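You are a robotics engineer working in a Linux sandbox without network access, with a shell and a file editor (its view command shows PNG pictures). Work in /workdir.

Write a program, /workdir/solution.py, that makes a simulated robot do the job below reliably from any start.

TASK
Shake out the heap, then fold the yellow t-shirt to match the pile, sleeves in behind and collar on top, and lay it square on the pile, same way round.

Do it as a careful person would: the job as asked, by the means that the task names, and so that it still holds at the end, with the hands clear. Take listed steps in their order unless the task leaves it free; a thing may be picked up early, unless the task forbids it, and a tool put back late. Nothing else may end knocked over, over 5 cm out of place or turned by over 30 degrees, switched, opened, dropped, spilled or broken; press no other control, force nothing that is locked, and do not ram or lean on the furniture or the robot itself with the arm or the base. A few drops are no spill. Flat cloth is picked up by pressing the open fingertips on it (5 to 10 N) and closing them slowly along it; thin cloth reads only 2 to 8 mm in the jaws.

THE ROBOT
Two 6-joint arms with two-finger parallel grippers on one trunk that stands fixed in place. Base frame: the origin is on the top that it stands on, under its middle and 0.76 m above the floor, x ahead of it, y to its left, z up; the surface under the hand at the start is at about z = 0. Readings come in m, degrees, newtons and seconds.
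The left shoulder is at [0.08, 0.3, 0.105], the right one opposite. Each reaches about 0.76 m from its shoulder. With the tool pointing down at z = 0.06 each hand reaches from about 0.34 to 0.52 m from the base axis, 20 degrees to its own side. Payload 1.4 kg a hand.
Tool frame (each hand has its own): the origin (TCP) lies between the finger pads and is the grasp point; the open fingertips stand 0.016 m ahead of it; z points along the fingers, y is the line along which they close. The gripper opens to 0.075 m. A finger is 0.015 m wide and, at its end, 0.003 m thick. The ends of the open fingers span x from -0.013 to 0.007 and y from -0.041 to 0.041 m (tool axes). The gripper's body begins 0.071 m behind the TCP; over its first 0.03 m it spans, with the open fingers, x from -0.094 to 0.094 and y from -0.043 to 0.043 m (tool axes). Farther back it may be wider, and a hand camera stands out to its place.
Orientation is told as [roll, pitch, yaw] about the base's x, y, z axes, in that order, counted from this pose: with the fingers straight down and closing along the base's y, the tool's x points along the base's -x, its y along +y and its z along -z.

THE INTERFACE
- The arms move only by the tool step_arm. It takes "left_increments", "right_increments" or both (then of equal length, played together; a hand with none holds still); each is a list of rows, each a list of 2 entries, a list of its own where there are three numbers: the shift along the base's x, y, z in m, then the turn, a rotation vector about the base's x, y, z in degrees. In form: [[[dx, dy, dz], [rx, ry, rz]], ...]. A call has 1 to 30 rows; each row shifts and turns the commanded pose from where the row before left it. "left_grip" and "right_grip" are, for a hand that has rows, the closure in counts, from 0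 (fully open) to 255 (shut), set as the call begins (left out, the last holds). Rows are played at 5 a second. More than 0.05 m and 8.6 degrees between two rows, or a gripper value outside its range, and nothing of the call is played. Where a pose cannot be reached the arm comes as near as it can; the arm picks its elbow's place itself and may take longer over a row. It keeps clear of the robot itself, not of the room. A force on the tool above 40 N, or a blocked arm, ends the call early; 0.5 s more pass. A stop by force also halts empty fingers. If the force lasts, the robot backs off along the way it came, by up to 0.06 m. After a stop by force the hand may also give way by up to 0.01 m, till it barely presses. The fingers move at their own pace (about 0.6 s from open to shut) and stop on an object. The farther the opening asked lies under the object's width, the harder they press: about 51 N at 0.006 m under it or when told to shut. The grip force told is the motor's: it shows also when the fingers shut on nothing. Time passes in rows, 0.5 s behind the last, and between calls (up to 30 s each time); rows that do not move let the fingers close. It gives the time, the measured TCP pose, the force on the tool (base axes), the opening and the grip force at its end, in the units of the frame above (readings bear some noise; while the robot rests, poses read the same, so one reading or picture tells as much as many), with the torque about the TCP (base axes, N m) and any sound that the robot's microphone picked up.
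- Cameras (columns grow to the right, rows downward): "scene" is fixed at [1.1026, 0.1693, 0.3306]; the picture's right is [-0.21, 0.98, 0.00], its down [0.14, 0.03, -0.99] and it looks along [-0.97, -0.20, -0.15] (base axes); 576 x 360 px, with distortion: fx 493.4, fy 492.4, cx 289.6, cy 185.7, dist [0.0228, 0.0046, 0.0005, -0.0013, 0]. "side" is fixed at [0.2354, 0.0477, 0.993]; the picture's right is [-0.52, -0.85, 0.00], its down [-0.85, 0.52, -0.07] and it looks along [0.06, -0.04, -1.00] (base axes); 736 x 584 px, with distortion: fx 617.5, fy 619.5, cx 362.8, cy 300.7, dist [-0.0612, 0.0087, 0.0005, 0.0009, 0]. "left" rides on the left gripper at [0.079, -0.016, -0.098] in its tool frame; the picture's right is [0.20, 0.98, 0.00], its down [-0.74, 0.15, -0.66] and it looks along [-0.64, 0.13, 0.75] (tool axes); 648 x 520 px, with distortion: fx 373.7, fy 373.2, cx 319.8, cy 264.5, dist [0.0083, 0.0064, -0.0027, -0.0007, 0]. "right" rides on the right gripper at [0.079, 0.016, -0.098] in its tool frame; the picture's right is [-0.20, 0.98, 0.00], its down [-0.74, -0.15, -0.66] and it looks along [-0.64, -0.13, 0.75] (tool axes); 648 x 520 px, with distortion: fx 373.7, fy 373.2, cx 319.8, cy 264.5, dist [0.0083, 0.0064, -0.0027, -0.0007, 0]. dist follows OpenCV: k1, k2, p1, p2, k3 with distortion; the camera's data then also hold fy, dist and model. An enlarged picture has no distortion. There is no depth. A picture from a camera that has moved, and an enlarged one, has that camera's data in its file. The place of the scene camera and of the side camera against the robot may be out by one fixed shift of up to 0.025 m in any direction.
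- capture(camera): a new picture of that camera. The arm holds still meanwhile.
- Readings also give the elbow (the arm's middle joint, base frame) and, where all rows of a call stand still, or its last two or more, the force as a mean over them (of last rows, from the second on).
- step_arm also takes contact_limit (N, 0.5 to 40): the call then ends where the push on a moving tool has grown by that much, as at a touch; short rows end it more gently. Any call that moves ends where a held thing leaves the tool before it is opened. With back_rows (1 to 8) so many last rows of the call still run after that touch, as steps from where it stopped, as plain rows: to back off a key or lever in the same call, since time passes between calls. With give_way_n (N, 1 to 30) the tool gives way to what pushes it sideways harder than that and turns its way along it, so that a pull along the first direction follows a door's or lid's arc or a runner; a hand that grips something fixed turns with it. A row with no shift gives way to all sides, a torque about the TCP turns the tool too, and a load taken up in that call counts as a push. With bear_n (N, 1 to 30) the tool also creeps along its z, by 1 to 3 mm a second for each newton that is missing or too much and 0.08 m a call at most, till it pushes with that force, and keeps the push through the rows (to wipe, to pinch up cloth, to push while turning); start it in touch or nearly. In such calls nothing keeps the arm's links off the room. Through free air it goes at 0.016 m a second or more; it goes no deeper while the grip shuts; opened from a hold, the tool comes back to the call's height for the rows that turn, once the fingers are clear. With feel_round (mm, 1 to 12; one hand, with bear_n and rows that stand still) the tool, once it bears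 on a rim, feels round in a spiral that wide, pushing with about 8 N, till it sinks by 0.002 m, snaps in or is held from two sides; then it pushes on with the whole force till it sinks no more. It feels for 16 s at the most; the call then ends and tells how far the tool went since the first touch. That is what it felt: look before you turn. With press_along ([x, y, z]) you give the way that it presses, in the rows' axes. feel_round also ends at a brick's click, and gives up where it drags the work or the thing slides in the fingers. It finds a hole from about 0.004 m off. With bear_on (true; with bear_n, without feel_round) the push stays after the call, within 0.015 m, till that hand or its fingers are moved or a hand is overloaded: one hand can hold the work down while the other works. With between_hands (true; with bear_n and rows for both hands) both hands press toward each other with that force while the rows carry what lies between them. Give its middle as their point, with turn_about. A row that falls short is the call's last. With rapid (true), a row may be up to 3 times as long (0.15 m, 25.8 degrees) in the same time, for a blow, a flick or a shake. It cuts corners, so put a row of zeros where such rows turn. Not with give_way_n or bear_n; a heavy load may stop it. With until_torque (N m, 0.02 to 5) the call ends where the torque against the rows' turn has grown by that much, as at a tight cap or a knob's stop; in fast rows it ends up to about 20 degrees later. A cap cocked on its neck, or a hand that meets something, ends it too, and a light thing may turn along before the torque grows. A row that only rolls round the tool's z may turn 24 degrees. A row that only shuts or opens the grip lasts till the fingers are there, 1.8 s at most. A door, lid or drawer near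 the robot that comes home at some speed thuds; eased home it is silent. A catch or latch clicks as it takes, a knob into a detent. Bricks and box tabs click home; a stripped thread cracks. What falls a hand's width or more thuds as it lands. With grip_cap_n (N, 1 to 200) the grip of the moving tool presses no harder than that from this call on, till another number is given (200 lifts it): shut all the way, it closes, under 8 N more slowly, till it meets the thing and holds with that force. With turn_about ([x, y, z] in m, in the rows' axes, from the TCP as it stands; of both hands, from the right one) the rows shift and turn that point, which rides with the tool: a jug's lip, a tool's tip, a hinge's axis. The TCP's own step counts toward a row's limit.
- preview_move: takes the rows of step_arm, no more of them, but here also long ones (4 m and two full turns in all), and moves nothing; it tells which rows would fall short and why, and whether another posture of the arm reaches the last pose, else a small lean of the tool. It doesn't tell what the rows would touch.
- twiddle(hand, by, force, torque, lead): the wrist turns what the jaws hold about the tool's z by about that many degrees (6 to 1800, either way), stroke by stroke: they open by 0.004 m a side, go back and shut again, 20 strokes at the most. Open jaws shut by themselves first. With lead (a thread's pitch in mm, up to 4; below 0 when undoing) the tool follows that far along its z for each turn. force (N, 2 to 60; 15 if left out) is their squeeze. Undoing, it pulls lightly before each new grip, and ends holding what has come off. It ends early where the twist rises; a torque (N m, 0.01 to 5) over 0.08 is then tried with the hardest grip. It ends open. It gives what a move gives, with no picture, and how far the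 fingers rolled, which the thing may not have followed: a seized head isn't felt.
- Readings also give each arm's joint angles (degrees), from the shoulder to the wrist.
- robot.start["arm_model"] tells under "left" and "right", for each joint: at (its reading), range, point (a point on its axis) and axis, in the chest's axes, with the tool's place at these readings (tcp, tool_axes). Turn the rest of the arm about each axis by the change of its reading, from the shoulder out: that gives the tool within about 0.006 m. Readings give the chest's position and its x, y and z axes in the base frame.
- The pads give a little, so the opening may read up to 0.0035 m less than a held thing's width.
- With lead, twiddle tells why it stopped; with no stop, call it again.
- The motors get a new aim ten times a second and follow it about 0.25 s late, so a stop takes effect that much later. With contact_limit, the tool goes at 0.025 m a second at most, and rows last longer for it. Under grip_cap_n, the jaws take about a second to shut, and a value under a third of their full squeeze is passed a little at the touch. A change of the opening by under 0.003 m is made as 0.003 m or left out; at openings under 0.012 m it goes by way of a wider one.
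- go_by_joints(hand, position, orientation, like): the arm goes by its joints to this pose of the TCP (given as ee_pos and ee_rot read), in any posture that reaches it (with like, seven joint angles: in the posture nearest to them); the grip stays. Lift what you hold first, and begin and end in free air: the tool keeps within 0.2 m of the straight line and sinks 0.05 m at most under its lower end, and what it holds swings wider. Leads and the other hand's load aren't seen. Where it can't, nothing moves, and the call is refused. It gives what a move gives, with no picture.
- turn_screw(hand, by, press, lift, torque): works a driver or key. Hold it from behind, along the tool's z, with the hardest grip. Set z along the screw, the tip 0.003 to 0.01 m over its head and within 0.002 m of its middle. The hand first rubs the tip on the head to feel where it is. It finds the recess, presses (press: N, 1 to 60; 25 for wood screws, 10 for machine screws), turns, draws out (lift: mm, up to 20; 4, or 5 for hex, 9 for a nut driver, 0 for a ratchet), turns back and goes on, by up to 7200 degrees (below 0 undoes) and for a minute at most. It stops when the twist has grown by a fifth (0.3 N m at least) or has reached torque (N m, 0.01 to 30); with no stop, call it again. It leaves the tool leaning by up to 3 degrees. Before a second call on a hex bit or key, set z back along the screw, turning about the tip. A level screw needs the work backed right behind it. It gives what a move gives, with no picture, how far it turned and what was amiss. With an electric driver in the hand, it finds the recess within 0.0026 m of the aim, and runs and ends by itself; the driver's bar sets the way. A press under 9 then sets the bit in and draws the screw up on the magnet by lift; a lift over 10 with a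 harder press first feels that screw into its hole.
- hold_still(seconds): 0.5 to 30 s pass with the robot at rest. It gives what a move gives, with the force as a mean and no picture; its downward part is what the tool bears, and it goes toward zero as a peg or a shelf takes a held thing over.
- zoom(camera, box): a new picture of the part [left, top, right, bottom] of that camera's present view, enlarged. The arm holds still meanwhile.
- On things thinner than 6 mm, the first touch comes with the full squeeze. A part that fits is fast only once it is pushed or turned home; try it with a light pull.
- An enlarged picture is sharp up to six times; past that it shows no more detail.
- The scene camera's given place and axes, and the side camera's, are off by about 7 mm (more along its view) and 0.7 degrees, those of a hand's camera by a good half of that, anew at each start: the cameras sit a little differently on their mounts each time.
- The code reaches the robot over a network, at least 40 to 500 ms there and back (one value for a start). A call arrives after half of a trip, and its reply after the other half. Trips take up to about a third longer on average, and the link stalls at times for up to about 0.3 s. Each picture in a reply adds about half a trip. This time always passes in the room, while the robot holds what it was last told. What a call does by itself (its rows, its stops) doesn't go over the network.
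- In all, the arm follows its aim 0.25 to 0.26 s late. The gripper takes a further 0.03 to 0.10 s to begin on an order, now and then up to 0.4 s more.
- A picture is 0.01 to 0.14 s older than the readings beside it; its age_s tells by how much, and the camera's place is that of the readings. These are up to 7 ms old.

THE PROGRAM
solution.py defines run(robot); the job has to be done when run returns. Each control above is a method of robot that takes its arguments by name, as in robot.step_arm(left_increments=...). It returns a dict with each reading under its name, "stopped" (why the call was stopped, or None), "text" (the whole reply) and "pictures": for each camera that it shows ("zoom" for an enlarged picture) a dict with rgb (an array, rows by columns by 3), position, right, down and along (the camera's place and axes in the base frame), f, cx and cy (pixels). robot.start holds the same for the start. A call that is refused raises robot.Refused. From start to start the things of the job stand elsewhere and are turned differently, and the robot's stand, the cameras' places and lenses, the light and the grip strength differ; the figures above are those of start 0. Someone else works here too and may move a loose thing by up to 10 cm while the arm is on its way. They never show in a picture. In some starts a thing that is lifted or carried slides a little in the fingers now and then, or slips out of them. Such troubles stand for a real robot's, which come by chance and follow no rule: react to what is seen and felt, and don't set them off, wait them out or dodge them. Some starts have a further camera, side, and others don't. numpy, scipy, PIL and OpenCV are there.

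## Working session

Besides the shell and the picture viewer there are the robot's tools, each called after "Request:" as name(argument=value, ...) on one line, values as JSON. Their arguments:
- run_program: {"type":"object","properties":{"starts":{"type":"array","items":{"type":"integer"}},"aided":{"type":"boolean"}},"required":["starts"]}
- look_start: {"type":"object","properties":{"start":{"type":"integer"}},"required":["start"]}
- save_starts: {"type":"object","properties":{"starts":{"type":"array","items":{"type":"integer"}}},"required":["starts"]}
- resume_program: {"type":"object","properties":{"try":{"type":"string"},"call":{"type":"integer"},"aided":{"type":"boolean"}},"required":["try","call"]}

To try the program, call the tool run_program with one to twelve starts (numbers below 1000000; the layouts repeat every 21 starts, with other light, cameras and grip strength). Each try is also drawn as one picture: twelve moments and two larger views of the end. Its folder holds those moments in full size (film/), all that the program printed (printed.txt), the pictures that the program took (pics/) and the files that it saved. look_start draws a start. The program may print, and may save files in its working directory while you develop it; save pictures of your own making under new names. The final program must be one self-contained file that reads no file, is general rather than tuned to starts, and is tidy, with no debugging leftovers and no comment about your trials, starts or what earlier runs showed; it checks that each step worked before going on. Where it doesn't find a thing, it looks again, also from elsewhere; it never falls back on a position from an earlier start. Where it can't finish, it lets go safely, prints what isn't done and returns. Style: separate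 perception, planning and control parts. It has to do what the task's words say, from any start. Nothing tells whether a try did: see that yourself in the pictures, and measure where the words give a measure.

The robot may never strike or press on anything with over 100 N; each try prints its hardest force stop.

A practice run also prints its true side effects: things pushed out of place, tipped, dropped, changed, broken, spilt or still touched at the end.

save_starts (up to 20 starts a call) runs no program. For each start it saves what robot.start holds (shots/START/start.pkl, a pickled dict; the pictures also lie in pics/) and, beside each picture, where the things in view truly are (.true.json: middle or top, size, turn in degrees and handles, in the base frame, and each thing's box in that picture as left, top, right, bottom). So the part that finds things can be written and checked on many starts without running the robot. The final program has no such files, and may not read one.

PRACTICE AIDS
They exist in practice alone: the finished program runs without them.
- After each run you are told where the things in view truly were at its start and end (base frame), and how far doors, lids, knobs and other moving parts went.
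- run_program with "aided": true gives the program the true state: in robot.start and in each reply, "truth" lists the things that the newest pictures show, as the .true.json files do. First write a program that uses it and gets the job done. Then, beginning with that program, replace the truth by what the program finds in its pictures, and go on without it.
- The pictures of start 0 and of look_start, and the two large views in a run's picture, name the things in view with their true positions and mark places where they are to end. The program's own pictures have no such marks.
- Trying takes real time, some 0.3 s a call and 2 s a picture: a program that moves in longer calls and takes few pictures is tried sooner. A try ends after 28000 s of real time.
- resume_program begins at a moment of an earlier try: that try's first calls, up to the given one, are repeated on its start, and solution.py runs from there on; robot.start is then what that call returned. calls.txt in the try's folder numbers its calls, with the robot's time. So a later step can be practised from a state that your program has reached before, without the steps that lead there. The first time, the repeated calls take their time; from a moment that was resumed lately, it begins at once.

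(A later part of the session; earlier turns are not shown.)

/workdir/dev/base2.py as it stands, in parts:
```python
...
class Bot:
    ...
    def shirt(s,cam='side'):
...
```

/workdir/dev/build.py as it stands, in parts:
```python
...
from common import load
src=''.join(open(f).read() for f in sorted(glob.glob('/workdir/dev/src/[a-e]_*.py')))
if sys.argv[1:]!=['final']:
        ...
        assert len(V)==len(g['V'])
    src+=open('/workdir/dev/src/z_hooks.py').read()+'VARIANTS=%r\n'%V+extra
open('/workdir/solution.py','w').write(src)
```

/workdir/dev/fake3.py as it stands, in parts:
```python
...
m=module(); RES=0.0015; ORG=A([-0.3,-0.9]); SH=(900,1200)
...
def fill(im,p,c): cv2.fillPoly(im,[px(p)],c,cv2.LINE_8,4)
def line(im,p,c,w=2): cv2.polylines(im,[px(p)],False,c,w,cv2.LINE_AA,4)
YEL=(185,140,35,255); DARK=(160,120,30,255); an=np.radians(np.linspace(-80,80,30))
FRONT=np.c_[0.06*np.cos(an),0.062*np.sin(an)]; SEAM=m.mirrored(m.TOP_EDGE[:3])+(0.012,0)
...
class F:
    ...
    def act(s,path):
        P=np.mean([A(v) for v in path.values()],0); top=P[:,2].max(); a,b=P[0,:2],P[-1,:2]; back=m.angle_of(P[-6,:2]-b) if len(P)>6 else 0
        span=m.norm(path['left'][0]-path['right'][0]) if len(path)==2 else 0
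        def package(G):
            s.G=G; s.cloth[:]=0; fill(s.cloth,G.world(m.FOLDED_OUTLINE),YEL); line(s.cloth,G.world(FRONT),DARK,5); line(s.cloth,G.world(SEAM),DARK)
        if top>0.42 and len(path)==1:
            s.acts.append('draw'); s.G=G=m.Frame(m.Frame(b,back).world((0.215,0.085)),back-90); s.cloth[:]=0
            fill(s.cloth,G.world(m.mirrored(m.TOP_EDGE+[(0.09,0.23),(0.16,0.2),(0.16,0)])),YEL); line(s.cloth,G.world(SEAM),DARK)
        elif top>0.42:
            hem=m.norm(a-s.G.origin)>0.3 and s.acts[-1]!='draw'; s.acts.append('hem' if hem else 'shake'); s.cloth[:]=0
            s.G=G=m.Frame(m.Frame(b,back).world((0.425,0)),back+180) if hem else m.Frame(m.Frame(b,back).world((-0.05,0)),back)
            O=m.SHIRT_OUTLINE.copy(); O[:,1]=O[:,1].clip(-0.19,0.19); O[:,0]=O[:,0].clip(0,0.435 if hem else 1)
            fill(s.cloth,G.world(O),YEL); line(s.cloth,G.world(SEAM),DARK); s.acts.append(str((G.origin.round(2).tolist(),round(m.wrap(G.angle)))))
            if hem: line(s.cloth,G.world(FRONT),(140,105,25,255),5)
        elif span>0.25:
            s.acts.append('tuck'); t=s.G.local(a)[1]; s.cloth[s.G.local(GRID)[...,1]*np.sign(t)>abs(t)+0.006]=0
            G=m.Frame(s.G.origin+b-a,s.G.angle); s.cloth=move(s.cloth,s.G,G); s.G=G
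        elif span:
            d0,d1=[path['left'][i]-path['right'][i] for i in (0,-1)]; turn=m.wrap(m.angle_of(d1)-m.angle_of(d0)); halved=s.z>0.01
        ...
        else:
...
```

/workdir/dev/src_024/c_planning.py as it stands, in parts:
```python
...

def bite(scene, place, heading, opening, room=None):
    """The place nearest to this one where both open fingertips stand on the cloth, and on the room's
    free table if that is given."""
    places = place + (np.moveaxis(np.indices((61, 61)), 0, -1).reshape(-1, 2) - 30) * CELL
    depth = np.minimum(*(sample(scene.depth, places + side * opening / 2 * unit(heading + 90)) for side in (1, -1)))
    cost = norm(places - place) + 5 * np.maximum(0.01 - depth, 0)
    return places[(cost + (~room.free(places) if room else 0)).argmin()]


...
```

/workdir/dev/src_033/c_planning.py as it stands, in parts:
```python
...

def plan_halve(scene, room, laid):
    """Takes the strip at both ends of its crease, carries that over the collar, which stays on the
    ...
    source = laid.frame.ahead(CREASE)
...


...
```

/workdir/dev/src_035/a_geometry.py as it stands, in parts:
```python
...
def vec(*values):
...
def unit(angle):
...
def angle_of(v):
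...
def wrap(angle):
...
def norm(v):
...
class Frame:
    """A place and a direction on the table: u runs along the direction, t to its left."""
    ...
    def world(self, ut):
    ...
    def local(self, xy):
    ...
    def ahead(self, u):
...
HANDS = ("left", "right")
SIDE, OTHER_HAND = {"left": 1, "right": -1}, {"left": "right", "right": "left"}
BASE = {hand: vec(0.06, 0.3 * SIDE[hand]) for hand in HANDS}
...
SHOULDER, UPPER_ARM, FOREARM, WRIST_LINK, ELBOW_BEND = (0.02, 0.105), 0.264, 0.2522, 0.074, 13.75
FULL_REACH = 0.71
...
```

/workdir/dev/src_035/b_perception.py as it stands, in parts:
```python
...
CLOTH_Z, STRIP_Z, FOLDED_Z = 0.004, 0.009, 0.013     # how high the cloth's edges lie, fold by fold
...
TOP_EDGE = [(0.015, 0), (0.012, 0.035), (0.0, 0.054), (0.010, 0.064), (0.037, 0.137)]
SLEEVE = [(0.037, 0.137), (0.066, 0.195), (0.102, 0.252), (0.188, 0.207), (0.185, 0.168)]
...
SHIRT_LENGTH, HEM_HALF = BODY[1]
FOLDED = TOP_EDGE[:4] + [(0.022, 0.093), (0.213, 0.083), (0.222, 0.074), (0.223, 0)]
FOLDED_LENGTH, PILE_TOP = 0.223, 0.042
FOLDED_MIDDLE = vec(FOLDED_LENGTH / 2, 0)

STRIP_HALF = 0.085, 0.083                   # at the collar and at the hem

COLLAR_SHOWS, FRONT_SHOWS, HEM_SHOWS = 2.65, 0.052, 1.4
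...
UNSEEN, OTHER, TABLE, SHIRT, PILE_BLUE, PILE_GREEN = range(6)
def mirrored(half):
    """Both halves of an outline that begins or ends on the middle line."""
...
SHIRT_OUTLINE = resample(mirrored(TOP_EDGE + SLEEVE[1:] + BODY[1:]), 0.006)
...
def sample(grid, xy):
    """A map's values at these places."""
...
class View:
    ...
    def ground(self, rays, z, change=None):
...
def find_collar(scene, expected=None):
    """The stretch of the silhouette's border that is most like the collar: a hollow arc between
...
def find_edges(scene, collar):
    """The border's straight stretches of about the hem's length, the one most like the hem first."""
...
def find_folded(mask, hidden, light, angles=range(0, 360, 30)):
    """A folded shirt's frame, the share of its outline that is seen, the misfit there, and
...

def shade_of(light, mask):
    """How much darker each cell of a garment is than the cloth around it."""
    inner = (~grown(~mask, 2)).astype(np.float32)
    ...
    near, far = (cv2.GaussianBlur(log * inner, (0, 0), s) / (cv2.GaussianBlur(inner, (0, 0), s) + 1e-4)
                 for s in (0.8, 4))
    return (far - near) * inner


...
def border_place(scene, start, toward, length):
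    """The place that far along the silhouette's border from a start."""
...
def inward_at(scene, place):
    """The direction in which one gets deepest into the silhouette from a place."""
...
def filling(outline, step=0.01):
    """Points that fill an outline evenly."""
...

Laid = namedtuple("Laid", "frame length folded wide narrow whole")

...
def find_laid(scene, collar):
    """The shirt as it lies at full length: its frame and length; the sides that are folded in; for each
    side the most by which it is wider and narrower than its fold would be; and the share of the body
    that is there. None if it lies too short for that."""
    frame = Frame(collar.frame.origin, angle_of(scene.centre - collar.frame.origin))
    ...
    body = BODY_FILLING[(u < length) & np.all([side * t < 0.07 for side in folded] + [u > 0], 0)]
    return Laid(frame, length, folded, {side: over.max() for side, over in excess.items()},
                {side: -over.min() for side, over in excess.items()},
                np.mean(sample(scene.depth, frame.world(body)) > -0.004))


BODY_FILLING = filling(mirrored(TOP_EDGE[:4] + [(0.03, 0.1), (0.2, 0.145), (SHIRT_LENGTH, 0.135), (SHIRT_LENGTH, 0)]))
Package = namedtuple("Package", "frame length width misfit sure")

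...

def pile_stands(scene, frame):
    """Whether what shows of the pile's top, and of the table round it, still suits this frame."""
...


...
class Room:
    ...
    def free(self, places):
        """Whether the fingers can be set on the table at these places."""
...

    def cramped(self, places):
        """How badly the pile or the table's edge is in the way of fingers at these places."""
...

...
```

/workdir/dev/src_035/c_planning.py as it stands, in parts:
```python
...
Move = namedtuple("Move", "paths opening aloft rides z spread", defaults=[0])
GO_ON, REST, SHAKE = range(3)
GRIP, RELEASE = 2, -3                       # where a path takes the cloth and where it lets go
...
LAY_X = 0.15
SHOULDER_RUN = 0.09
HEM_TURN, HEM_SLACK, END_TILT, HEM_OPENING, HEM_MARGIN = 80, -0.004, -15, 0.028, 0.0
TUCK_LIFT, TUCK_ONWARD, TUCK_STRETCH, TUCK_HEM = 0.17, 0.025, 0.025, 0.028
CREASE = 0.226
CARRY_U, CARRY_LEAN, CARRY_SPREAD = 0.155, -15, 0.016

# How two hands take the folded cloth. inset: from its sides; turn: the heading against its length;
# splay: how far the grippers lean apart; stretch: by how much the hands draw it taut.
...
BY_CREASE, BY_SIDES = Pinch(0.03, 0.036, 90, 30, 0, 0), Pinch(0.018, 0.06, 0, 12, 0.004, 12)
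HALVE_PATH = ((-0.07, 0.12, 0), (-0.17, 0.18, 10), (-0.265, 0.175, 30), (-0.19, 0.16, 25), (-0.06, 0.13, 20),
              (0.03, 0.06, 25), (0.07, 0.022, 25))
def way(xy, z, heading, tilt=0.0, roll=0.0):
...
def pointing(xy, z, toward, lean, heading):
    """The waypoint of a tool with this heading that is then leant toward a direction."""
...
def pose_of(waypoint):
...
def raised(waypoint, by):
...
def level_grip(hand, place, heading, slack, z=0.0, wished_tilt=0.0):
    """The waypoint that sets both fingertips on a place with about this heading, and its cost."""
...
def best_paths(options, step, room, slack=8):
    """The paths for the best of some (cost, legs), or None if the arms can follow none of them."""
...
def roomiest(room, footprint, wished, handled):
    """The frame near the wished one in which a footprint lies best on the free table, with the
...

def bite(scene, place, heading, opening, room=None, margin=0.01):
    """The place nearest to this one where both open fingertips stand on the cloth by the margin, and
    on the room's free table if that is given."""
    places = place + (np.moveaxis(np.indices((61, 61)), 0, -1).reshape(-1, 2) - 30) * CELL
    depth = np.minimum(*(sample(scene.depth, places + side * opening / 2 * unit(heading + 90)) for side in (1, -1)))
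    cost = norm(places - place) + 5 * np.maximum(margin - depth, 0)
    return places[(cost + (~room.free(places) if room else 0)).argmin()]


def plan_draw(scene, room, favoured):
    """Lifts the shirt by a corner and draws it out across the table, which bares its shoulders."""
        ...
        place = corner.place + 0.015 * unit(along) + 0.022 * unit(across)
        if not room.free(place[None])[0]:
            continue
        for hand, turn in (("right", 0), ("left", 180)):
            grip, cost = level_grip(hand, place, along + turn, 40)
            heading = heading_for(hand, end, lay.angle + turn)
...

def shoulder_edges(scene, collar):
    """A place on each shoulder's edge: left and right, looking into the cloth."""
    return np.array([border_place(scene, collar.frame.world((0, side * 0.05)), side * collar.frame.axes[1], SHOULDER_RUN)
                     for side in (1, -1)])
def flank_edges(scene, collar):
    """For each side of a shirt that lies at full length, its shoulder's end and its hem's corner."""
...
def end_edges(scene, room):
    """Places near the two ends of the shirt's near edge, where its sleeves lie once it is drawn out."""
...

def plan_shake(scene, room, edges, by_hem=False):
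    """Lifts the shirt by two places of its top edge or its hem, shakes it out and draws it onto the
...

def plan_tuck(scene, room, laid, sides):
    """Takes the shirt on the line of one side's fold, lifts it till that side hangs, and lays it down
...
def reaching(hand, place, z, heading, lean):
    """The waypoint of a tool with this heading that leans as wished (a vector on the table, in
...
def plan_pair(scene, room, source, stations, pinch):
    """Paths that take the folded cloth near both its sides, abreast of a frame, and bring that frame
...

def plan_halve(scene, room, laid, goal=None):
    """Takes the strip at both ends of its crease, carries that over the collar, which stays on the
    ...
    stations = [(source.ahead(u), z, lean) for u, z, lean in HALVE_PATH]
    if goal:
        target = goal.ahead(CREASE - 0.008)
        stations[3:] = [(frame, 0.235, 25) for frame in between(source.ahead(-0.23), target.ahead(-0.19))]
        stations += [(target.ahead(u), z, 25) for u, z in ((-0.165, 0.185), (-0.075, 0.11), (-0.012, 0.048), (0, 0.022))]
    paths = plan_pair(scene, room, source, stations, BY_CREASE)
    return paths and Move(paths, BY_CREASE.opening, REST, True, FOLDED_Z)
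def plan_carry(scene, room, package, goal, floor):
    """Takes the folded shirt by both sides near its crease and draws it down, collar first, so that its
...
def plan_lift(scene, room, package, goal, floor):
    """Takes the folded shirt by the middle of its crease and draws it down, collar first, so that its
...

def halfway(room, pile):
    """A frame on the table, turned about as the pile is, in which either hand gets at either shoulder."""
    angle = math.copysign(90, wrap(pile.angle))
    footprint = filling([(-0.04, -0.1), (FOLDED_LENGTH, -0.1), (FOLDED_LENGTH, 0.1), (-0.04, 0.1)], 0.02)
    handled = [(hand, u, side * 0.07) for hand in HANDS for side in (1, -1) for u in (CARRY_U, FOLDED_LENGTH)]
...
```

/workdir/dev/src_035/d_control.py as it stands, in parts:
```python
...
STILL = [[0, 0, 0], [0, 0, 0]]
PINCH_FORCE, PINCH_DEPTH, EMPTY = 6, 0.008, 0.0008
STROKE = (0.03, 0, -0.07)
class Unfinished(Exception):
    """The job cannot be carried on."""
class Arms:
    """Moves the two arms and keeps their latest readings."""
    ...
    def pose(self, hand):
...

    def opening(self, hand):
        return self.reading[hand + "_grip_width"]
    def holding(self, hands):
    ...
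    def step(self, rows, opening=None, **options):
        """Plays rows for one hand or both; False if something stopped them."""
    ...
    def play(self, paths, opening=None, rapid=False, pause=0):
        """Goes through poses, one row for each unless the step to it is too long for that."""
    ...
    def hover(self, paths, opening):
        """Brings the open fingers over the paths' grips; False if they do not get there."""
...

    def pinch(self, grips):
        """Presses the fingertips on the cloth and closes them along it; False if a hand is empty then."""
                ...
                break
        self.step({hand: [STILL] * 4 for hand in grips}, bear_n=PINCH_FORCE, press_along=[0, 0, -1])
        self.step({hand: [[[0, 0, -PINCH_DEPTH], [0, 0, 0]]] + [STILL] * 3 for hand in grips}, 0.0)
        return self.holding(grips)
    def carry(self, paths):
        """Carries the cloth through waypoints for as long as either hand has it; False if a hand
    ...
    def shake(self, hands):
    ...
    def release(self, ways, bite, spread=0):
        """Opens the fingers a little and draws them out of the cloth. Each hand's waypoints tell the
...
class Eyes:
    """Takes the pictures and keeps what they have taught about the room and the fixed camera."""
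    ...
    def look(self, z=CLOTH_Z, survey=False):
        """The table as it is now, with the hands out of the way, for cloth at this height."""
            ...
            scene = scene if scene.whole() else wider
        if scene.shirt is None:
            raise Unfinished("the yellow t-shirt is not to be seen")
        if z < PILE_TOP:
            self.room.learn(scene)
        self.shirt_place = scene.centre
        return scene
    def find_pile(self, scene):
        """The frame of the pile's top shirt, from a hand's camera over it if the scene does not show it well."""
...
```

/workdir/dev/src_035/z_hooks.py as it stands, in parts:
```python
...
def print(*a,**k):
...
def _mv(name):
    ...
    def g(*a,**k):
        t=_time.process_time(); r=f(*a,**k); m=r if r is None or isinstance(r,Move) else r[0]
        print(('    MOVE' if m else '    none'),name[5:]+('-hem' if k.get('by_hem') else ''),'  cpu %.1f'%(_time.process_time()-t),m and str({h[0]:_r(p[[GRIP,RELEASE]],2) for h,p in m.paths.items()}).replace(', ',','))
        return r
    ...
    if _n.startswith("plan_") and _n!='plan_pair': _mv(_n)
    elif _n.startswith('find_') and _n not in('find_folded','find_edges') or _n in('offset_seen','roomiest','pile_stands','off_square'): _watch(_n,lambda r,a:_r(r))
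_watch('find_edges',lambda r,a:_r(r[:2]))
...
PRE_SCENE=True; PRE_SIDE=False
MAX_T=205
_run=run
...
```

```bash
cd /workdir/dev; python3 - <<'E'
import re
def sub(f,a,b,n=1):
    s=open('src/'+f).read(); assert s.count(a)>=1,(f,a); assert n==0 or s.count(a)==n,(f,a,s.count(a)); open('src/'+f,'w').write(s.replace(a,b))
def cut(f,a,b,new):
    s=open('src/'+f).read(); i=s.index(a); j=s.index(b,i) if b else len(s); open('src/'+f,'w').write(s[:i]+new+s[j:])

# ---------------- perception
P='b_perception.py'
sub(P,"STRIP_HALF = 0.085, 0.083 ","STRIP_HALF = 0.081, 0.077 ")
sub(P,'''def shade_of(light, mask):
    """How much darker each cell of a garment is than the cloth around it."""''','''def shade_of(light, mask, sizes=(0.8, 4)):
    """How much darker each cell of a garment is than the cloth around it; the sizes are in cells."""''')
sub(P,"                 for s in (0.8, 4))","                 for s in sizes)")
sub(P,'''Laid = namedtuple("Laid", "frame length folded wide narrow whole")''','''Laid = namedtuple("Laid", "frame length folded wide narrow whole rumpled")''')
sub(P,'''side the most by which it is wider and narrower than its fold would be; and the share of the body
    that is there. None if it lies too short for that."""''','''side the most by which it is wider and narrower than its fold would be; the share of the body that
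    is there; and how plainly wrinkles show down its middle. None if it lies too short for that."""''')
sub(P,'''    return Laid(frame, length, folded,''','''    middle = filling(mirrored([(0.085, 0.1), (max(length, 0.36) - 0.04, 0.1)]), 0.004)
    return Laid(frame, length, folded,''')
sub(P,'''                np.mean(sample(scene.depth, frame.world(body)) > -0.004))''','''                np.mean(sample(scene.depth, frame.world(body)) > -0.004),
                np.percentile(np.abs(sample(shade_of(scene.light, scene.shirt, (1.5, 6)), frame.world(middle))), 97))''')
cut(P,'Package = namedtuple','def pile_stands','''Package = namedtuple("Package", "frame length width stray misfit sure")


def find_package(scene, angle):
    """The folded shirt: its frame, set about its middle as that of the pile is; its size; the most by
    which anything sticks out; how far its outline is from that of the pile's shirts; and whether its
    neckline shows."""
    folded = find_folded(scene.shirt, scene.labels == UNSEEN, scene.light, [angle])
    border = folded.frame.local(scene.border)
    low, high = np.percentile(border, (2, 98), axis=0)
    stray = np.abs(np.percentile(border, (0, 100), axis=0) - np.percentile(border, (5, 95), axis=0)).max()
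    frame = Frame(folded.frame.world((low + high) / 2 - FOLDED_MIDDLE), folded.frame.angle)
    return Package(frame, *(high - low), stray, folded.misfit, folded.sure)


def untidiness(package):
    """How far a folded shirt is from being like those of the pile: over 1 if it is too far."""
    return max(abs(package.length - FOLDED_LENGTH) / 0.021, abs(package.width - FOLDED_WIDTH) / 0.025,
               package.stray / 0.015, package.misfit / 0.008, 1.2 * (not package.sure))


def off_square(scene, package, pile):
    """How far the folded shirt's edges and its direction are from those of the pile: over 1 if too far."""
    edges = np.percentile(pile.local(scene.border), (2, 98), axis=0)
    wished = [(0, -FOLDED_WIDTH / 2), (FOLDED_LENGTH, FOLDED_WIDTH / 2)]
    return max(np.abs(edges - wished).max() / 0.021, abs(wrap(package.frame.angle - pile.angle)) / 10)


''')
sub(P,"FOLDED_LENGTH, PILE_TOP = 0.223, 0.042","FOLDED_LENGTH, FOLDED_WIDTH, PILE_TOP = 0.223, 0.186, 0.042")
sub(P,'''    def cramped(self, places):''','''    def ground(self, place):
        """The height of what cloth lies on at a place."""
        return PILE_TOP * (sample(self.pile, place[None])[0] < -0.01)

    def cramped(self, places):''')

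# ---------------- planning
C='c_planning.py'
sub(C,"SHOULDER_RUN = 0.09\n","SHOULDER_RUN, COLLAR_RUN = 0.08, 0.012\n")
sub(C,"HEM_TURN, HEM_SLACK, END_TILT, HEM_OPENING, HEM_MARGIN = 80, -0.004, -15, 0.028, 0.0\n","")
sub(C,"TUCK_LIFT, TUCK_ONWARD, TUCK_STRETCH, TUCK_HEM = 0.17, 0.025, 0.025, 0.028\nCREASE = 0.226","TUCK_LIFT, TUCK_ONWARD, TUCK_STRETCH, TUCK_HEM = 0.17, 0.025, 0.025, 0.04\nCREASE = 0.231")
sub(C,'''# How two hands take the folded cloth.''','''# How two hands take an edge of the open shirt. inset: from the given places, toward each other;
# turn: the heading against the way into the cloth; slack: how much nearer the hands then come.
Hold = namedtuple("Hold", "inset opening turn slack")
BY_TOP, BY_HEM, BY_COLLAR = Hold(0, 0.04, 0, 0.01), Hold(0.018, 0.034, 80, -0.004), Hold(0, 0.026, 0, -0.004)

# How two hands take the folded cloth.''')
sub(C,'''        if not room.free(place[None])[0]:
            continue
        for hand, turn in (("right", 0), ("left", 180)):
            grip, cost = level_grip(hand, place, along + turn, 40)''','''        if not (room.ground(place) or room.free(place[None])[0]):
            continue
        for hand, turn in (("right", 0), ("left", 180)):
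            grip, cost = level_grip(hand, place, along + turn, 40, room.ground(place))''')
sub(C,'''def shoulder_edges(scene, collar):
    """A place on each shoulder's edge: left and right, looking into the cloth."""
    return np.array([border_place(scene, collar.frame.world((0, side * 0.05)), side * collar.frame.axes[1], SHOULDER_RUN)''','''def shoulder_edges(scene, collar, run=SHOULDER_RUN):
    """A place on each shoulder's edge, so far from the collar: left and right, looking into the cloth."""
    return np.array([border_place(scene, collar.frame.world((0, side * 0.05)), side * collar.frame.axes[1], run)''')
cut(C,'def plan_shake','def plan_tuck','''def edge_grips(scene, room, edges, hold, least):
    """The two hands' grips at places of the shirt's edge, the left hand's and the right one's, and half
    the distance at which they then hold it. None if they cannot get at them or that is under the least."""
    across = angle_of(edges[0] - edges[1]) - 90
    grips = {}
    for hand, edge in zip(HANDS, edges):
        edge = edge + hold.inset * unit(across - SIDE[hand] * 90)
        heading = level_grip(hand, edge, across - SIDE[hand] * hold.turn, 60)[0][3]
        grips[hand] = level_grip(hand, bite(scene, edge, heading, hold.opening, room), heading, 10)[0]
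    half = (norm(grips["left"][:2] - grips["right"][:2]) - hold.slack) / 2
    if half < least or abs(wrap(across)) > 125 or not room.free([grip[:2] for grip in grips.values()]).all():
        return None
    return grips, half


def below_collar(half):
    """How far below the collar's tips hands hold the top edge, at this distance from its middle."""
    return 0.014 + np.interp(half, *np.array(TOP_EDGE + SLEEVE[1:3]).T[::-1])


def station(lay, half, choose, radius):
    """Where along a frame the nearer hand (min) or the farther one (max) is that far from its arm's foot."""
    return min(np.arange(0.1, 0.65, 0.005), key=lambda u: abs(
        choose(norm(lay.world((u, SIDE[hand] * half)) - BASE[hand]) for hand in HANDS) - radius))


def plan_shake(scene, room, edges, hold):
    """Lifts the shirt by two places of its top edge or its hem, shakes it out and draws it onto the
    table toward the robot. None if the hands cannot get at the places."""
    found = edge_grips(scene, room, edges, hold, 0.098)
    if found is None:
        return None
    grips, half = found
    if hold == BY_HEM:
        depth, footprint, later, last_leans = 0.012, HEM_FIRST, (0.4, 0.085), (15, 15)
    else:
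        depth, footprint, later, last_leans = below_collar(half), COLLAR_FIRST, (0.42, 0.13), (6, -15)
    handled = [(hand, u, SIDE[hand] * t) for hand in HANDS for u, t in ((depth, half), later)]
    lay = roomiest(room, footprint, Frame((LAY_X, 0), 0), handled)
    hanging = SHIRT_LENGTH - depth + 0.025
    aloft = station(lay, half, min, 0.37)
    far = station(lay, half, max, SHOULDER[0] + math.sqrt((FULL_REACH - 0.015) ** 2 - (hanging - SHOULDER[1]) ** 2))
    stations = ((aloft - 0.03, 0.25, 35), (aloft, 0.5, 84), (far, hanging, 84), (depth + 0.13, 0.13, last_leans[0]),
                (depth + 0.025, 0.065, last_leans[1]), (depth, 0.014, last_leans[1]))
    legs = {hand: [grip, raised(grip, 0.025)]
            + [pointing(lay.world((u, SIDE[hand] * half)), z, lay.angle, lean, lay.angle - SIDE[hand] * hold.turn)
               for u, z, lean in stations] for hand, grip in grips.items()}
    paths = best_paths([(0, legs)], 0.047, room, 20)
    return paths and Move(paths, hold.opening, SHAKE, False, CLOTH_Z)


def plan_smooth(scene, room, edges, hold):
    """Lifts the shirt by two places of its top edge, shakes it out and draws it onto the table away
    from the robot, hem first. None if the hands cannot get at the places."""
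    found = edge_grips(scene, room, edges, hold, 0.05)
    if found is None:
        return None
    grips, half = found
    end = SHIRT_LENGTH - below_collar(half)
    handled = [(hand, u, SIDE[hand] * half) for hand in HANDS for u in (-0.01, end)]
    lay = roomiest(room, HEM_FIRST, Frame((LAY_X, 0), 0), handled)
    aloft = station(lay, half, min, 0.37)
    stations = ((aloft + 0.04, 0.22, 35), (aloft, 0.5, 70), (-0.01, end + 0.035, 0), (0.02, end - 0.045, 0),
                (end - 0.11, 0.115, 25), (end - 0.02, 0.05, 20), (end, 0.018, 20))
    legs = {hand: [grip, raised(grip, 0.025)]
            + [reaching(hand, lay.world((u, SIDE[hand] * half)), z, lay.angle, lean * lay.axes[0])
               for u, z, lean in stations] for hand, grip in grips.items()}
    paths = best_paths([(0, legs)], 0.04, room, 20)
    return paths and Move(paths, hold.opening, SHAKE, False, CLOTH_Z)


''')
sub(C,"HALVE_PATH = (","COLLAR_FIRST = BODY_FILLING[::3] * (1, 1.2)   # the room that the open shirt needs, from its near edge\nHEM_FIRST = (SHIRT_LENGTH, 0) - COLLAR_FIRST\nHALVE_PATH = (")
sub(C,"def plan_halve(scene, room, laid, goal=None):","def plan_halve(scene, room, laid):")
cut(C,"    if goal:\n        target = goal.ahead(CREASE","    paths = plan_pair(scene, room, source, stations, BY_CREASE)","")
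sub(C,'''def bite(scene, place, heading, opening, room=None, margin=0.01):
    """The place nearest to this one where both open fingertips stand on the cloth by the margin, and
    on the room's free table if that is given."""''','''def bite(scene, place, heading, opening, room=None):
    """The place nearest to this one where both open fingertips stand well on the cloth, and on the
    room's free table if that is given."""''')
sub(C,"np.maximum(margin - depth, 0)","np.maximum(0.01 - depth, 0)")

# ---------------- control
D='d_control.py'
sub(D,'''        self.step({hand: [STILL] * 4 for hand in grips}, bear_n=PINCH_FORCE, press_along=[0, 0, -1])
''','''        for _ in range(6):
            before = {hand: self.pose(hand).tip[2] for hand in grips}
            self.step({hand: [STILL] * 4 for hand in grips}, bear_n=force, press_along=[0, 0, -1])
            if all(before[hand] - self.pose(hand).tip[2] < 0.005 for hand in grips):
                break
''')
sub(D,"def pinch(self, grips):","def pinch(self, grips, force):")
sub(D,"PINCH_FORCE, PINCH_DEPTH, EMPTY = 6, 0.008, 0.0008","LIGHT, FIRM, PINCH_DEPTH, EMPTY = 6, 8, 0.008, 0.0008")
sub(D,'''        if scene.shirt is None:
            raise Unfinished("the yellow t-shirt is not to be seen")
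''','''        if scene.shirt is None:
            raise Unfinished("the yellow t-shirt is not to be seen")
        if z > PILE_TOP and not self.room.ground(scene.centre):
            return self.look(z - PILE_TOP)
''')
sub(D,'''    def opening(self, hand):''','''    def time(self):
        return self.reading["time_s"]

    def opening(self, hand):''')
E
cat > src/e_job.py <<'E'


# ======================================================================================
# The job
# ======================================================================================

PATIENCE, TIME_LIMIT = 520, 760             # till when a poor fold is done over, and till when anything is
ALWAYS_SMOOTH = True


def facing(places, turned_over):
    """Two places of an edge, left and right as one looks into the cloth, in the order for the left hand
    and the right one: so that the shirt is turned over or not, or as they are nearest if that is None."""
    if turned_over is None:
        turned_over = places[0][1] < places[1][1]
    return places[::-1] if turned_over else places


def first_of(moves):
    """The first of some (name, move) that could be planned, or two Nones."""
    return next(((name, move) for name, move in moves if move), (None, None))


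class Job:
    def __init__(self, robot):
        self.arms = Arms(robot)
        self.eyes = Eyes(robot, self.arms)
        self.room = self.eyes.room
        self.scene = None
        self.looked_again = False

    def patient(self):
        return self.arms.time() < PATIENCE

    def perform(self, move):
        """Carries out a move and looks at what came of it; False if the cloth was not taken."""
        taken = self.handle(move)
        if taken:
            ends = np.mean([path[RELEASE, :2] for path in move.paths.values()], 0)
            self.eyes.shirt_place = (self.eyes.shirt_place + ends) / 2
        self.scene = self.eyes.look(move.z if taken else self.scene.z)
        return taken

    def take(self, move):
        """Pinches the cloth at the move's grips, as the hands' cameras correct them. Gives the
        corrections, or None if the cloth is not in the hands."""
        arms, hands = self.arms, list(move.paths)
        if not arms.hover(move.paths, move.opening):
            return None
        seen = self.eyes.offsets(self.scene, {hand: path[GRIP, :2] for hand, path in move.paths.items()})
        self.looked_again = len(seen) < len(hands) and not self.looked_again
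        if self.looked_again:
            return None
        offsets = {hand: seen.get(hand, np.zeros(2)) for hand in hands}
        grips = {hand: path[GRIP] + way(offsets[hand], 0, 0) for hand, path in move.paths.items()}
        if not arms.pinch(grips, LIGHT):
            missed = {hand: grips[hand] + way(0.01 * inward_at(self.scene, move.paths[hand][GRIP, :2]), 0, 0)
                      for hand in hands if not arms.holding([hand])}
            arms.play({hand: [pose_of(raised(grip, 0.03))] for hand, grip in missed.items()}, move.opening + 0.01, pause=2)
            arms.pinch(missed, FIRM)
        if arms.holding(hands):
            return offsets
        arms.release({hand: path[GRIP::-1] for hand, path in move.paths.items()}, move.opening)
        return None

    def handle(self, move):
        arms, hands = self.arms, list(move.paths)
        offsets = self.take(move)
        if offsets is None:
            return False
        paths = {}
        for hand, path in move.paths.items():
            sag = np.clip(arms.pose(hand).tip[2] - path[GRIP, 2] - 0.006, -0.005, 0.01)
            paths[hand] = path[GRIP + 1:RELEASE + 1] + move.rides * way(offsets[hand], sag, 0)
        if move.aloft != GO_ON:
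            heights = paths[hands[0]][:, 2]
            top = np.flatnonzero(heights > heights.max() - 0.001)[-1] + 1
            if arms.carry({hand: path[:top] for hand, path in paths.items()}) and move.aloft == SHAKE:
                arms.shake(hands)
            paths = {hand: path[top:] for hand, path in paths.items()}
        arms.carry(paths)
        arms.release({hand: path[RELEASE:] for hand, path in move.paths.items()}, move.opening, move.spread)
        return True

    def spreading_moves(self, collar, history):
        """The moves that may get the shirt flatter, most promising first, each with its name."""
        scene, room = self.scene, self.room
        collar_shows = collar.merit > COLLAR_SHOWS and history[-1] != "heap"
        back_up = collar.front < FRONT_SHOWS if collar_shows else None
        collar_far = collar_shows and abs(wrap(collar.frame.angle - 180)) < 70
        edges = find_edges(scene, collar) if scene.area > 0.075 and history[-1] != "fold" else []
        if history[-1] == "draw":
            yield "ends", plan_shake(scene, room, end_edges(scene, room), BY_TOP)
        if history[-1] == "fold":
            if collar_shows:
                yield "collar", plan_smooth(scene, room, facing(shoulder_edges(scene, collar, COLLAR_RUN), None), BY_COLLAR)
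        elif collar_far and not back_up and history[-2:] != ["smooth"] * 2:
            yield "smooth", plan_smooth(scene, room, facing(shoulder_edges(scene, collar), None), BY_TOP)
        if edges and edges[0].merit > HEM_SHOWS and history[-2:] != ["hem"] * 2:
            yield "hem", plan_shake(scene, room, facing(edges[0].ends, back_up), BY_HEM)
            if back_up:
                for flank in flank_edges(scene, collar):
                    yield "flank", plan_shake(scene, room, facing(flank, None), BY_HEM)
        if collar_shows and history[-1] != "fold" and "shoulders" not in history[-2:]:
            yield "shoulders", plan_shake(scene, room, facing(shoulder_edges(scene, collar), None), BY_TOP)
        if "edge" not in history[-2:]:
            for edge in edges[:2]:
                yield "edge", plan_shake(scene, room, facing(edge.ends, None), BY_HEM)
        favoured = {"heap": (0, 0), "draw": (-4, 5)}.get(history[-1], (-4, -5))
        yield "draw", plan_draw(scene, room, vec(*favoured))

    def shake_out(self, state):
        """Gets the shirt, a "heap" or a poor "fold", flat on the table, front up."""
        history, misses = [state], 0
        while self.arms.time() < TIME_LIMIT:
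            collar = find_collar(self.scene)
            front_up = len(history) > 1 and collar.merit > COLLAR_SHOWS and collar.front > FRONT_SHOWS
            laid = find_laid(self.scene, collar) if front_up else None
            flat = laid and laid.whole > 0.94 and laid.length > 0.375 and not laid.folded and laid.rumpled < 0.25
            if flat and laid.rumpled < 0.09 + 0.04 * history.count("smooth") and not (ALWAYS_SMOOTH and history[-1] == "hem"):
                return laid
            moves = (option for option in self.spreading_moves(collar, history) if option[1])
            name, move = first_of(itertools.islice(moves, misses // 2, None))
            if flat and name != "smooth":
                return laid
            if move is None and not misses:
                break
            if move and self.perform(move):
                history.append(name)
                misses = 0
            else:
                misses = misses + 1 if move else 0
        raise Unfinished("the t-shirt would not lie flat")

    def strip_near(self, place):
        """The shirt at full length with its collar near this place, or None."""
        collar = find_collar(self.scene, place)
        return find_laid(self.scene, collar) if collar.merit > COLLAR_SHOWS else None

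    def tuck_sides(self, laid):
        """Folds both sides behind the body. Gives the strip as it then lies, or None if that goes wrong."""
        for _ in range(5):
            sides = [side for side in (1, -1) if side not in laid.folded or laid.wide[side] > 0.04]
            if not sides:
                worst = max(*laid.wide.values(), *laid.narrow.values())
                return laid if worst < 0.025 or not self.patient() else None
            plan = plan_tuck(self.scene, self.room, laid, sides)
            if plan is None:
                return None
            self.perform(plan[0])
            laid = self.strip_near(plan[1])
            if laid is None:
                return None
        return None

    def halve(self, laid):
        """Folds the strip in half. Gives the direction in which it then lies, or None if that goes wrong."""
        for _ in range(3):
            move = laid and plan_halve(self.scene, self.room, laid)
            if move is None:
                return None
            if self.perform(move):
                return laid.frame.angle
            laid = self.strip_near(laid.frame.origin)
        return None

    def carrying_moves(self, package, pile):
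        """The moves that bring the folded shirt nearer to lying on the pile, best first, each with its goal."""
        scene, room = self.scene, self.room
        yield pile, plan_carry(scene, room, package, pile, PILE_TOP)
        turned = halfway(room, pile)
        if scene.z < PILE_TOP and abs(wrap(package.frame.angle - turned.angle)) > 35:
            yield turned, plan_carry(scene, room, package, turned, 0)
        yield pile, plan_lift(scene, room, package, pile, PILE_TOP)

    def stack(self, angle):
        """Gets the folded shirt, which lies in about this direction, square on the pile; False if it
        is not neat then."""
        pile = None
        for tries_left in range(5, -1, -1):
            on_pile = self.scene.z > PILE_TOP
            if not on_pile:
                pile = self.eyes.find_pile(self.scene)
            package = find_package(self.scene, angle)
            if on_pile and untidiness(package) < 1 and off_square(self.scene, package, pile) < 1:
                pile_stands(self.scene, pile)
                return True
            if untidiness(package) > (1 if on_pile else 1.1 if self.patient() else 2.5) or not tries_left:
                break
            goal, move = first_of(self.carrying_moves(package, pile))
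            if move is None:
                break
            shift = self.eyes.shift
            angle = goal.angle if self.perform(move) else package.frame.angle
            pile = Frame(pile.origin + self.eyes.shift - shift, pile.angle)
        if on_pile and self.patient():
            self.take_off(package)
        return False

    def take_off(self, package):
        """Brings a poorly folded shirt from the pile to the table, if it is still in one piece."""
        scene, room = self.scene, self.room
        if package.misfit < 0.015:
            goal = halfway(room, package.frame, 40)
            move = plan_carry(scene, room, package, goal, 0) or plan_lift(scene, room, package, goal, 0)
            if move:
                self.perform(move)

    def do(self):
        self.scene = self.eyes.look(survey=True)
        state = "heap"
        while state == "heap" or self.patient():
            strip = self.tuck_sides(self.shake_out(state))
            angle = strip and self.halve(strip)
            if angle is not None and self.stack(angle):
                return
            state = "fold"
        raise Unfinished("the t-shirt does not lie neatly on the pile")


def run(robot):
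    job = Job(robot)
    try:
        job.do()
    except Unfinished as reason:
        print("Not done:", reason)
E
python3 - <<'E'
def sub(f,a,b,n=1):
    s=open('/workdir/dev/src/'+f).read(); assert s.count(a)==n,(f,a,s.count(a)); open('/workdir/dev/src/'+f,'w').write(s.replace(a,b))
C='c_planning.py'
sub(C,'''def halfway(room, pile):
    """A frame on the table, turned about as the pile is, in which either hand gets at either shoulder."""
    angle = math.copysign(90, wrap(pile.angle))
''','''def halfway(room, pile, turn=90):
    """A frame for the folded shirt on the table, in which either hand gets at either side. From lying
    with its collar ahead, it is turned the way that the pile is, by so much at most."""
    angle = 180 + np.clip(wrap(pile.angle - 180), -turn, turn)
''')
sub('z_hooks.py',"name[5:]+('-hem' if k.get('by_hem') else '')","name[5:]+('-hem' if a[-1] is BY_HEM else '-collar' if a[-1] is BY_COLLAR else '')")
sub('z_hooks.py',"'pile_stands','off_square')","'pile_stands','off_square','untidiness')")
sub('z_hooks.py',"MAX_T=205","MAX_T=300")
s=open('/workdir/dev/fake3.py').read()
s=s.replace("""        elif top>0.42:
            hem=""","""        elif top>0.42 and b[0]>0.4:
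            s.acts.append('smooth'); s.cloth[:]=0; s.G=G=m.Frame(m.Frame(b,back).world((-0.045,0)),back); s.z=0.004
            O=m.SHIRT_OUTLINE.copy(); O[:,1]=O[:,1].clip(-0.19,0.19); fill(s.cloth,G.world(O),YEL); line(s.cloth,G.world(SEAM),DARK); line(s.cloth,G.world(FRONT),(140,105,25,255),5)
            s.acts.append(str((G.origin.round(2).tolist(),round(m.wrap(G.angle)))))
        elif top>0.42:
            hem=""")
open('/workdir/dev/fake3.py','w').write(s)
E
python3 build.py; nproc; time (for g in 0,1,2 3,4,5 6,7,8 9,10,11 12,13,14 15,16,17 18,19,20; do python3 fake3.py $g > out/f_$g.txt 2>&1 & done; wait); cat out/f_{0,3,6,9,12,15,18},*.txt | cut -c1-330
```

```text
2
0 t=172 draw shake ([0.14, 0.07], -27) hem ([0.56, -0.09], 165) tuck tuck halve([0.49, -0.07], 165) carry([0.33, -0.12], 90) carry([-0.002, 0.0], 1) []
       (1, 1, 'l row 9 [0.57 0.05 0.25] margin 5 jump 26 crowd 0')
       (5, 1, 'r row 8 [ 0.53 -0.04  0.14] margin 38 jump 32 crowd 0')
1 t=179 draw shake ([0.11, 0.07], -27) hem ([0.54, -0.15], 159) tuck tuck halve([0.47, -0.12], 159) carry([0.33, -0.14], 93) carry([0.0, -0.005], 1) []
2 t=143 draw shake ([0.17, -0.02], 3) hem ([0.6, 0.0], -180) tuck tuck halve([0.53, -0.0], 180) carry([-0.002, 0.001], 0) []
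       (0, 1, 'r row 24 [0.3  0.16 0.47] margin 31 jump 27 crowd 0')
3 t=171 draw shake ([0.13, 0.09], -27) hem ([0.56, -0.09], 165) tuck tuck halve([0.49, -0.07], 165) carry([0.33, -0.12], 90) carry([-0.001, -0.001], 0) []
       (0, 1, 'r row 28 [0.3  0.19 0.47] margin 31 jump 27 crowd 0')
       (5, 1, 'r row 8 [ 0.53 -0.04  0.14] margin 32 jump 27 crowd 0')
4 t=142 draw shake ([0.14, 0.0], 0) hem ([0.59, -0.04], 174) tuck tuck halve([0.52, -0.03], 174) carry([-0.002, -0.003], 0) []
5 t=140 draw shake ([0.17, -0.04], 6) hem ([0.6, 0.0], -180) tuck tuck halve([0.53, -0.0], -180) carry([-0.002, -0.003], 1) []
6 t=146 draw shake ([0.18, -0.02], 0) hem ([0.6, 0.0], -180) tuck tuck halve([0.53, -0.0], 180) carry([-0.001, 0.0], 0) []
7 t=177 draw shake ([0.14, 0.07], -24) hem ([0.56, -0.09], 165) tuck tuck halve([0.49, -0.08], 165) carry([0.33, -0.12], 89) carry([0.002, -0.005], 1) []
       (5, 1, 'r row 8 [ 0.53 -0.04  0.14] margin 30 jump 25 crowd 0')
8 t=164 draw shake ([0.17, 0.0], 0) hem ([0.6, 0.0], -180) tuck tuck halve([0.53, -0.0], 180) carry([0.34, -0.12], 91) drag([0.2, 0.01], -13, [-0.003, 0.001], -1) []
       (0, 1, 'r row 26 [0.32 0.2  0.47] margin 32 jump 28 crowd 0')
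9 t=143 draw shake ([0.17, -0.01], 3) hem ([0.6, 0.0], -180) tuck tuck halve([0.53, -0.0], 180) carry([-0.01, -0.001], 0) []
10 t=140 draw shake ([0.17, -0.01], 3) hem ([0.6, 0.0], -180) tuck tuck halve([0.53, 0.0], -180) carry([-0.001, -0.001], 0) []
11 t=195 draw shake ([0.21, 0.05], -30) shake ([0.14, 0.09], -24) hem ([0.56, -0.08], 165) tuck tuck halve([0.49, -0.07], 165) carry([0.33, -0.11], 90) carry([-0.002, -0.0], 0) []
12 t=176 draw shake ([0.11, 0.07], -27) hem ([0.54, -0.15], 159) tuck tuck halve([0.47, -0.12], 159) carry([0.33, -0.13], 93) carry([-0.002, -0.004], 0) []
       (0, 1, 'r row 27 [0.23 0.22 0.47] margin 32 jump 27 crowd 0')
       (5, 1, 'r row 8 [ 0.51 -0.1   0.14] margin 27 jump 29 crowd 0')
13 t=172 draw shake ([0.14, 0.07], -30) hem ([0.54, -0.13], 162) tuck tuck halve([0.47, -0.1], 162) carry([0.33, -0.15], 91) carry([-0.001, 0.001], 0) []
       (0, 1, 'r row 29 [0.22 0.23 0.47] margin 32 jump 28 crowd 0')
       (5, 1, 'r row 8 [ 0.51 -0.08  0.14] margin 28 jump 28 crowd 0')
14 t=163 draw shake ([0.17, 0.0], 0) hem ([0.6, 0.0], -180) tuck tuck halve([0.53, -0.0], 180) carry([0.33, -0.13], 90) drag([0.2, 0.01], -7, [-0.003, -0.006], 4) []
       (0, 1, 'r row 27 [0.32 0.2  0.47] margin 35 jump 27 crowd 0')
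15 t=141 draw shake ([0.17, -0.02], 3) hem ([0.59, -0.04], 174) tuck tuck halve([0.52, -0.03], 174) carry([-0.002, 0.0], 0) []
       (0, 1, 'r row 24 [0.32 0.14 0.47] margin 30 jump 26 crowd 0')
16 t=166 draw shake ([0.14, -0.1], 21) hem ([0.58, -0.04], 174) tuck tuck halve([0.51, -0.03], 174) carry([0.34, -0.13], 90) carry([-0.002, 0.0], 0) []
17 t=167 draw shake ([0.15, 0.08], -24) hem ([0.58, -0.06], 171) tuck tuck halve([0.51, -0.05], 171) carry([0.34, -0.12], 90) carry([-0.003, -0.001], 0) []
       (1, 1, 'l row 8 [0.55 0.11 0.25] margin 5 jump 26 crowd 0')
18 t=167 draw shake ([0.15, -0.1], 18) hem ([0.59, -0.02], 177) tuck tuck halve([0.52, -0.02], 177) carry([0.33, -0.13], 89) carry([-0.002, -0.001], 1) []
19 t=143 draw shake ([0.18, -0.03], 3) hem ([0.6, 0.0], -180) tuck tuck halve([0.53, -0.0], 180) carry([-0.001, 0.0], 0) []
       (0, 1, 'r row 24 [0.32 0.15 0.47] margin 30 jump 26 crowd 0')
20 t=201 draw shake ([0.21, 0.02], -27) shake ([0.14, 0.09], -24) hem ([0.56, -0.07], 168) tuck tuck halve([0.49, -0.06], 168) carry([0.33, -0.09], 88) carry([-0.002, -0.001], 1) []
       (1, 4, 'l row 4 [0.61 0.02 0.43] margin -2 jump 10 crowd 0')
real	7m26.854s
user	14m28.265s
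sys	0m7.967s
```

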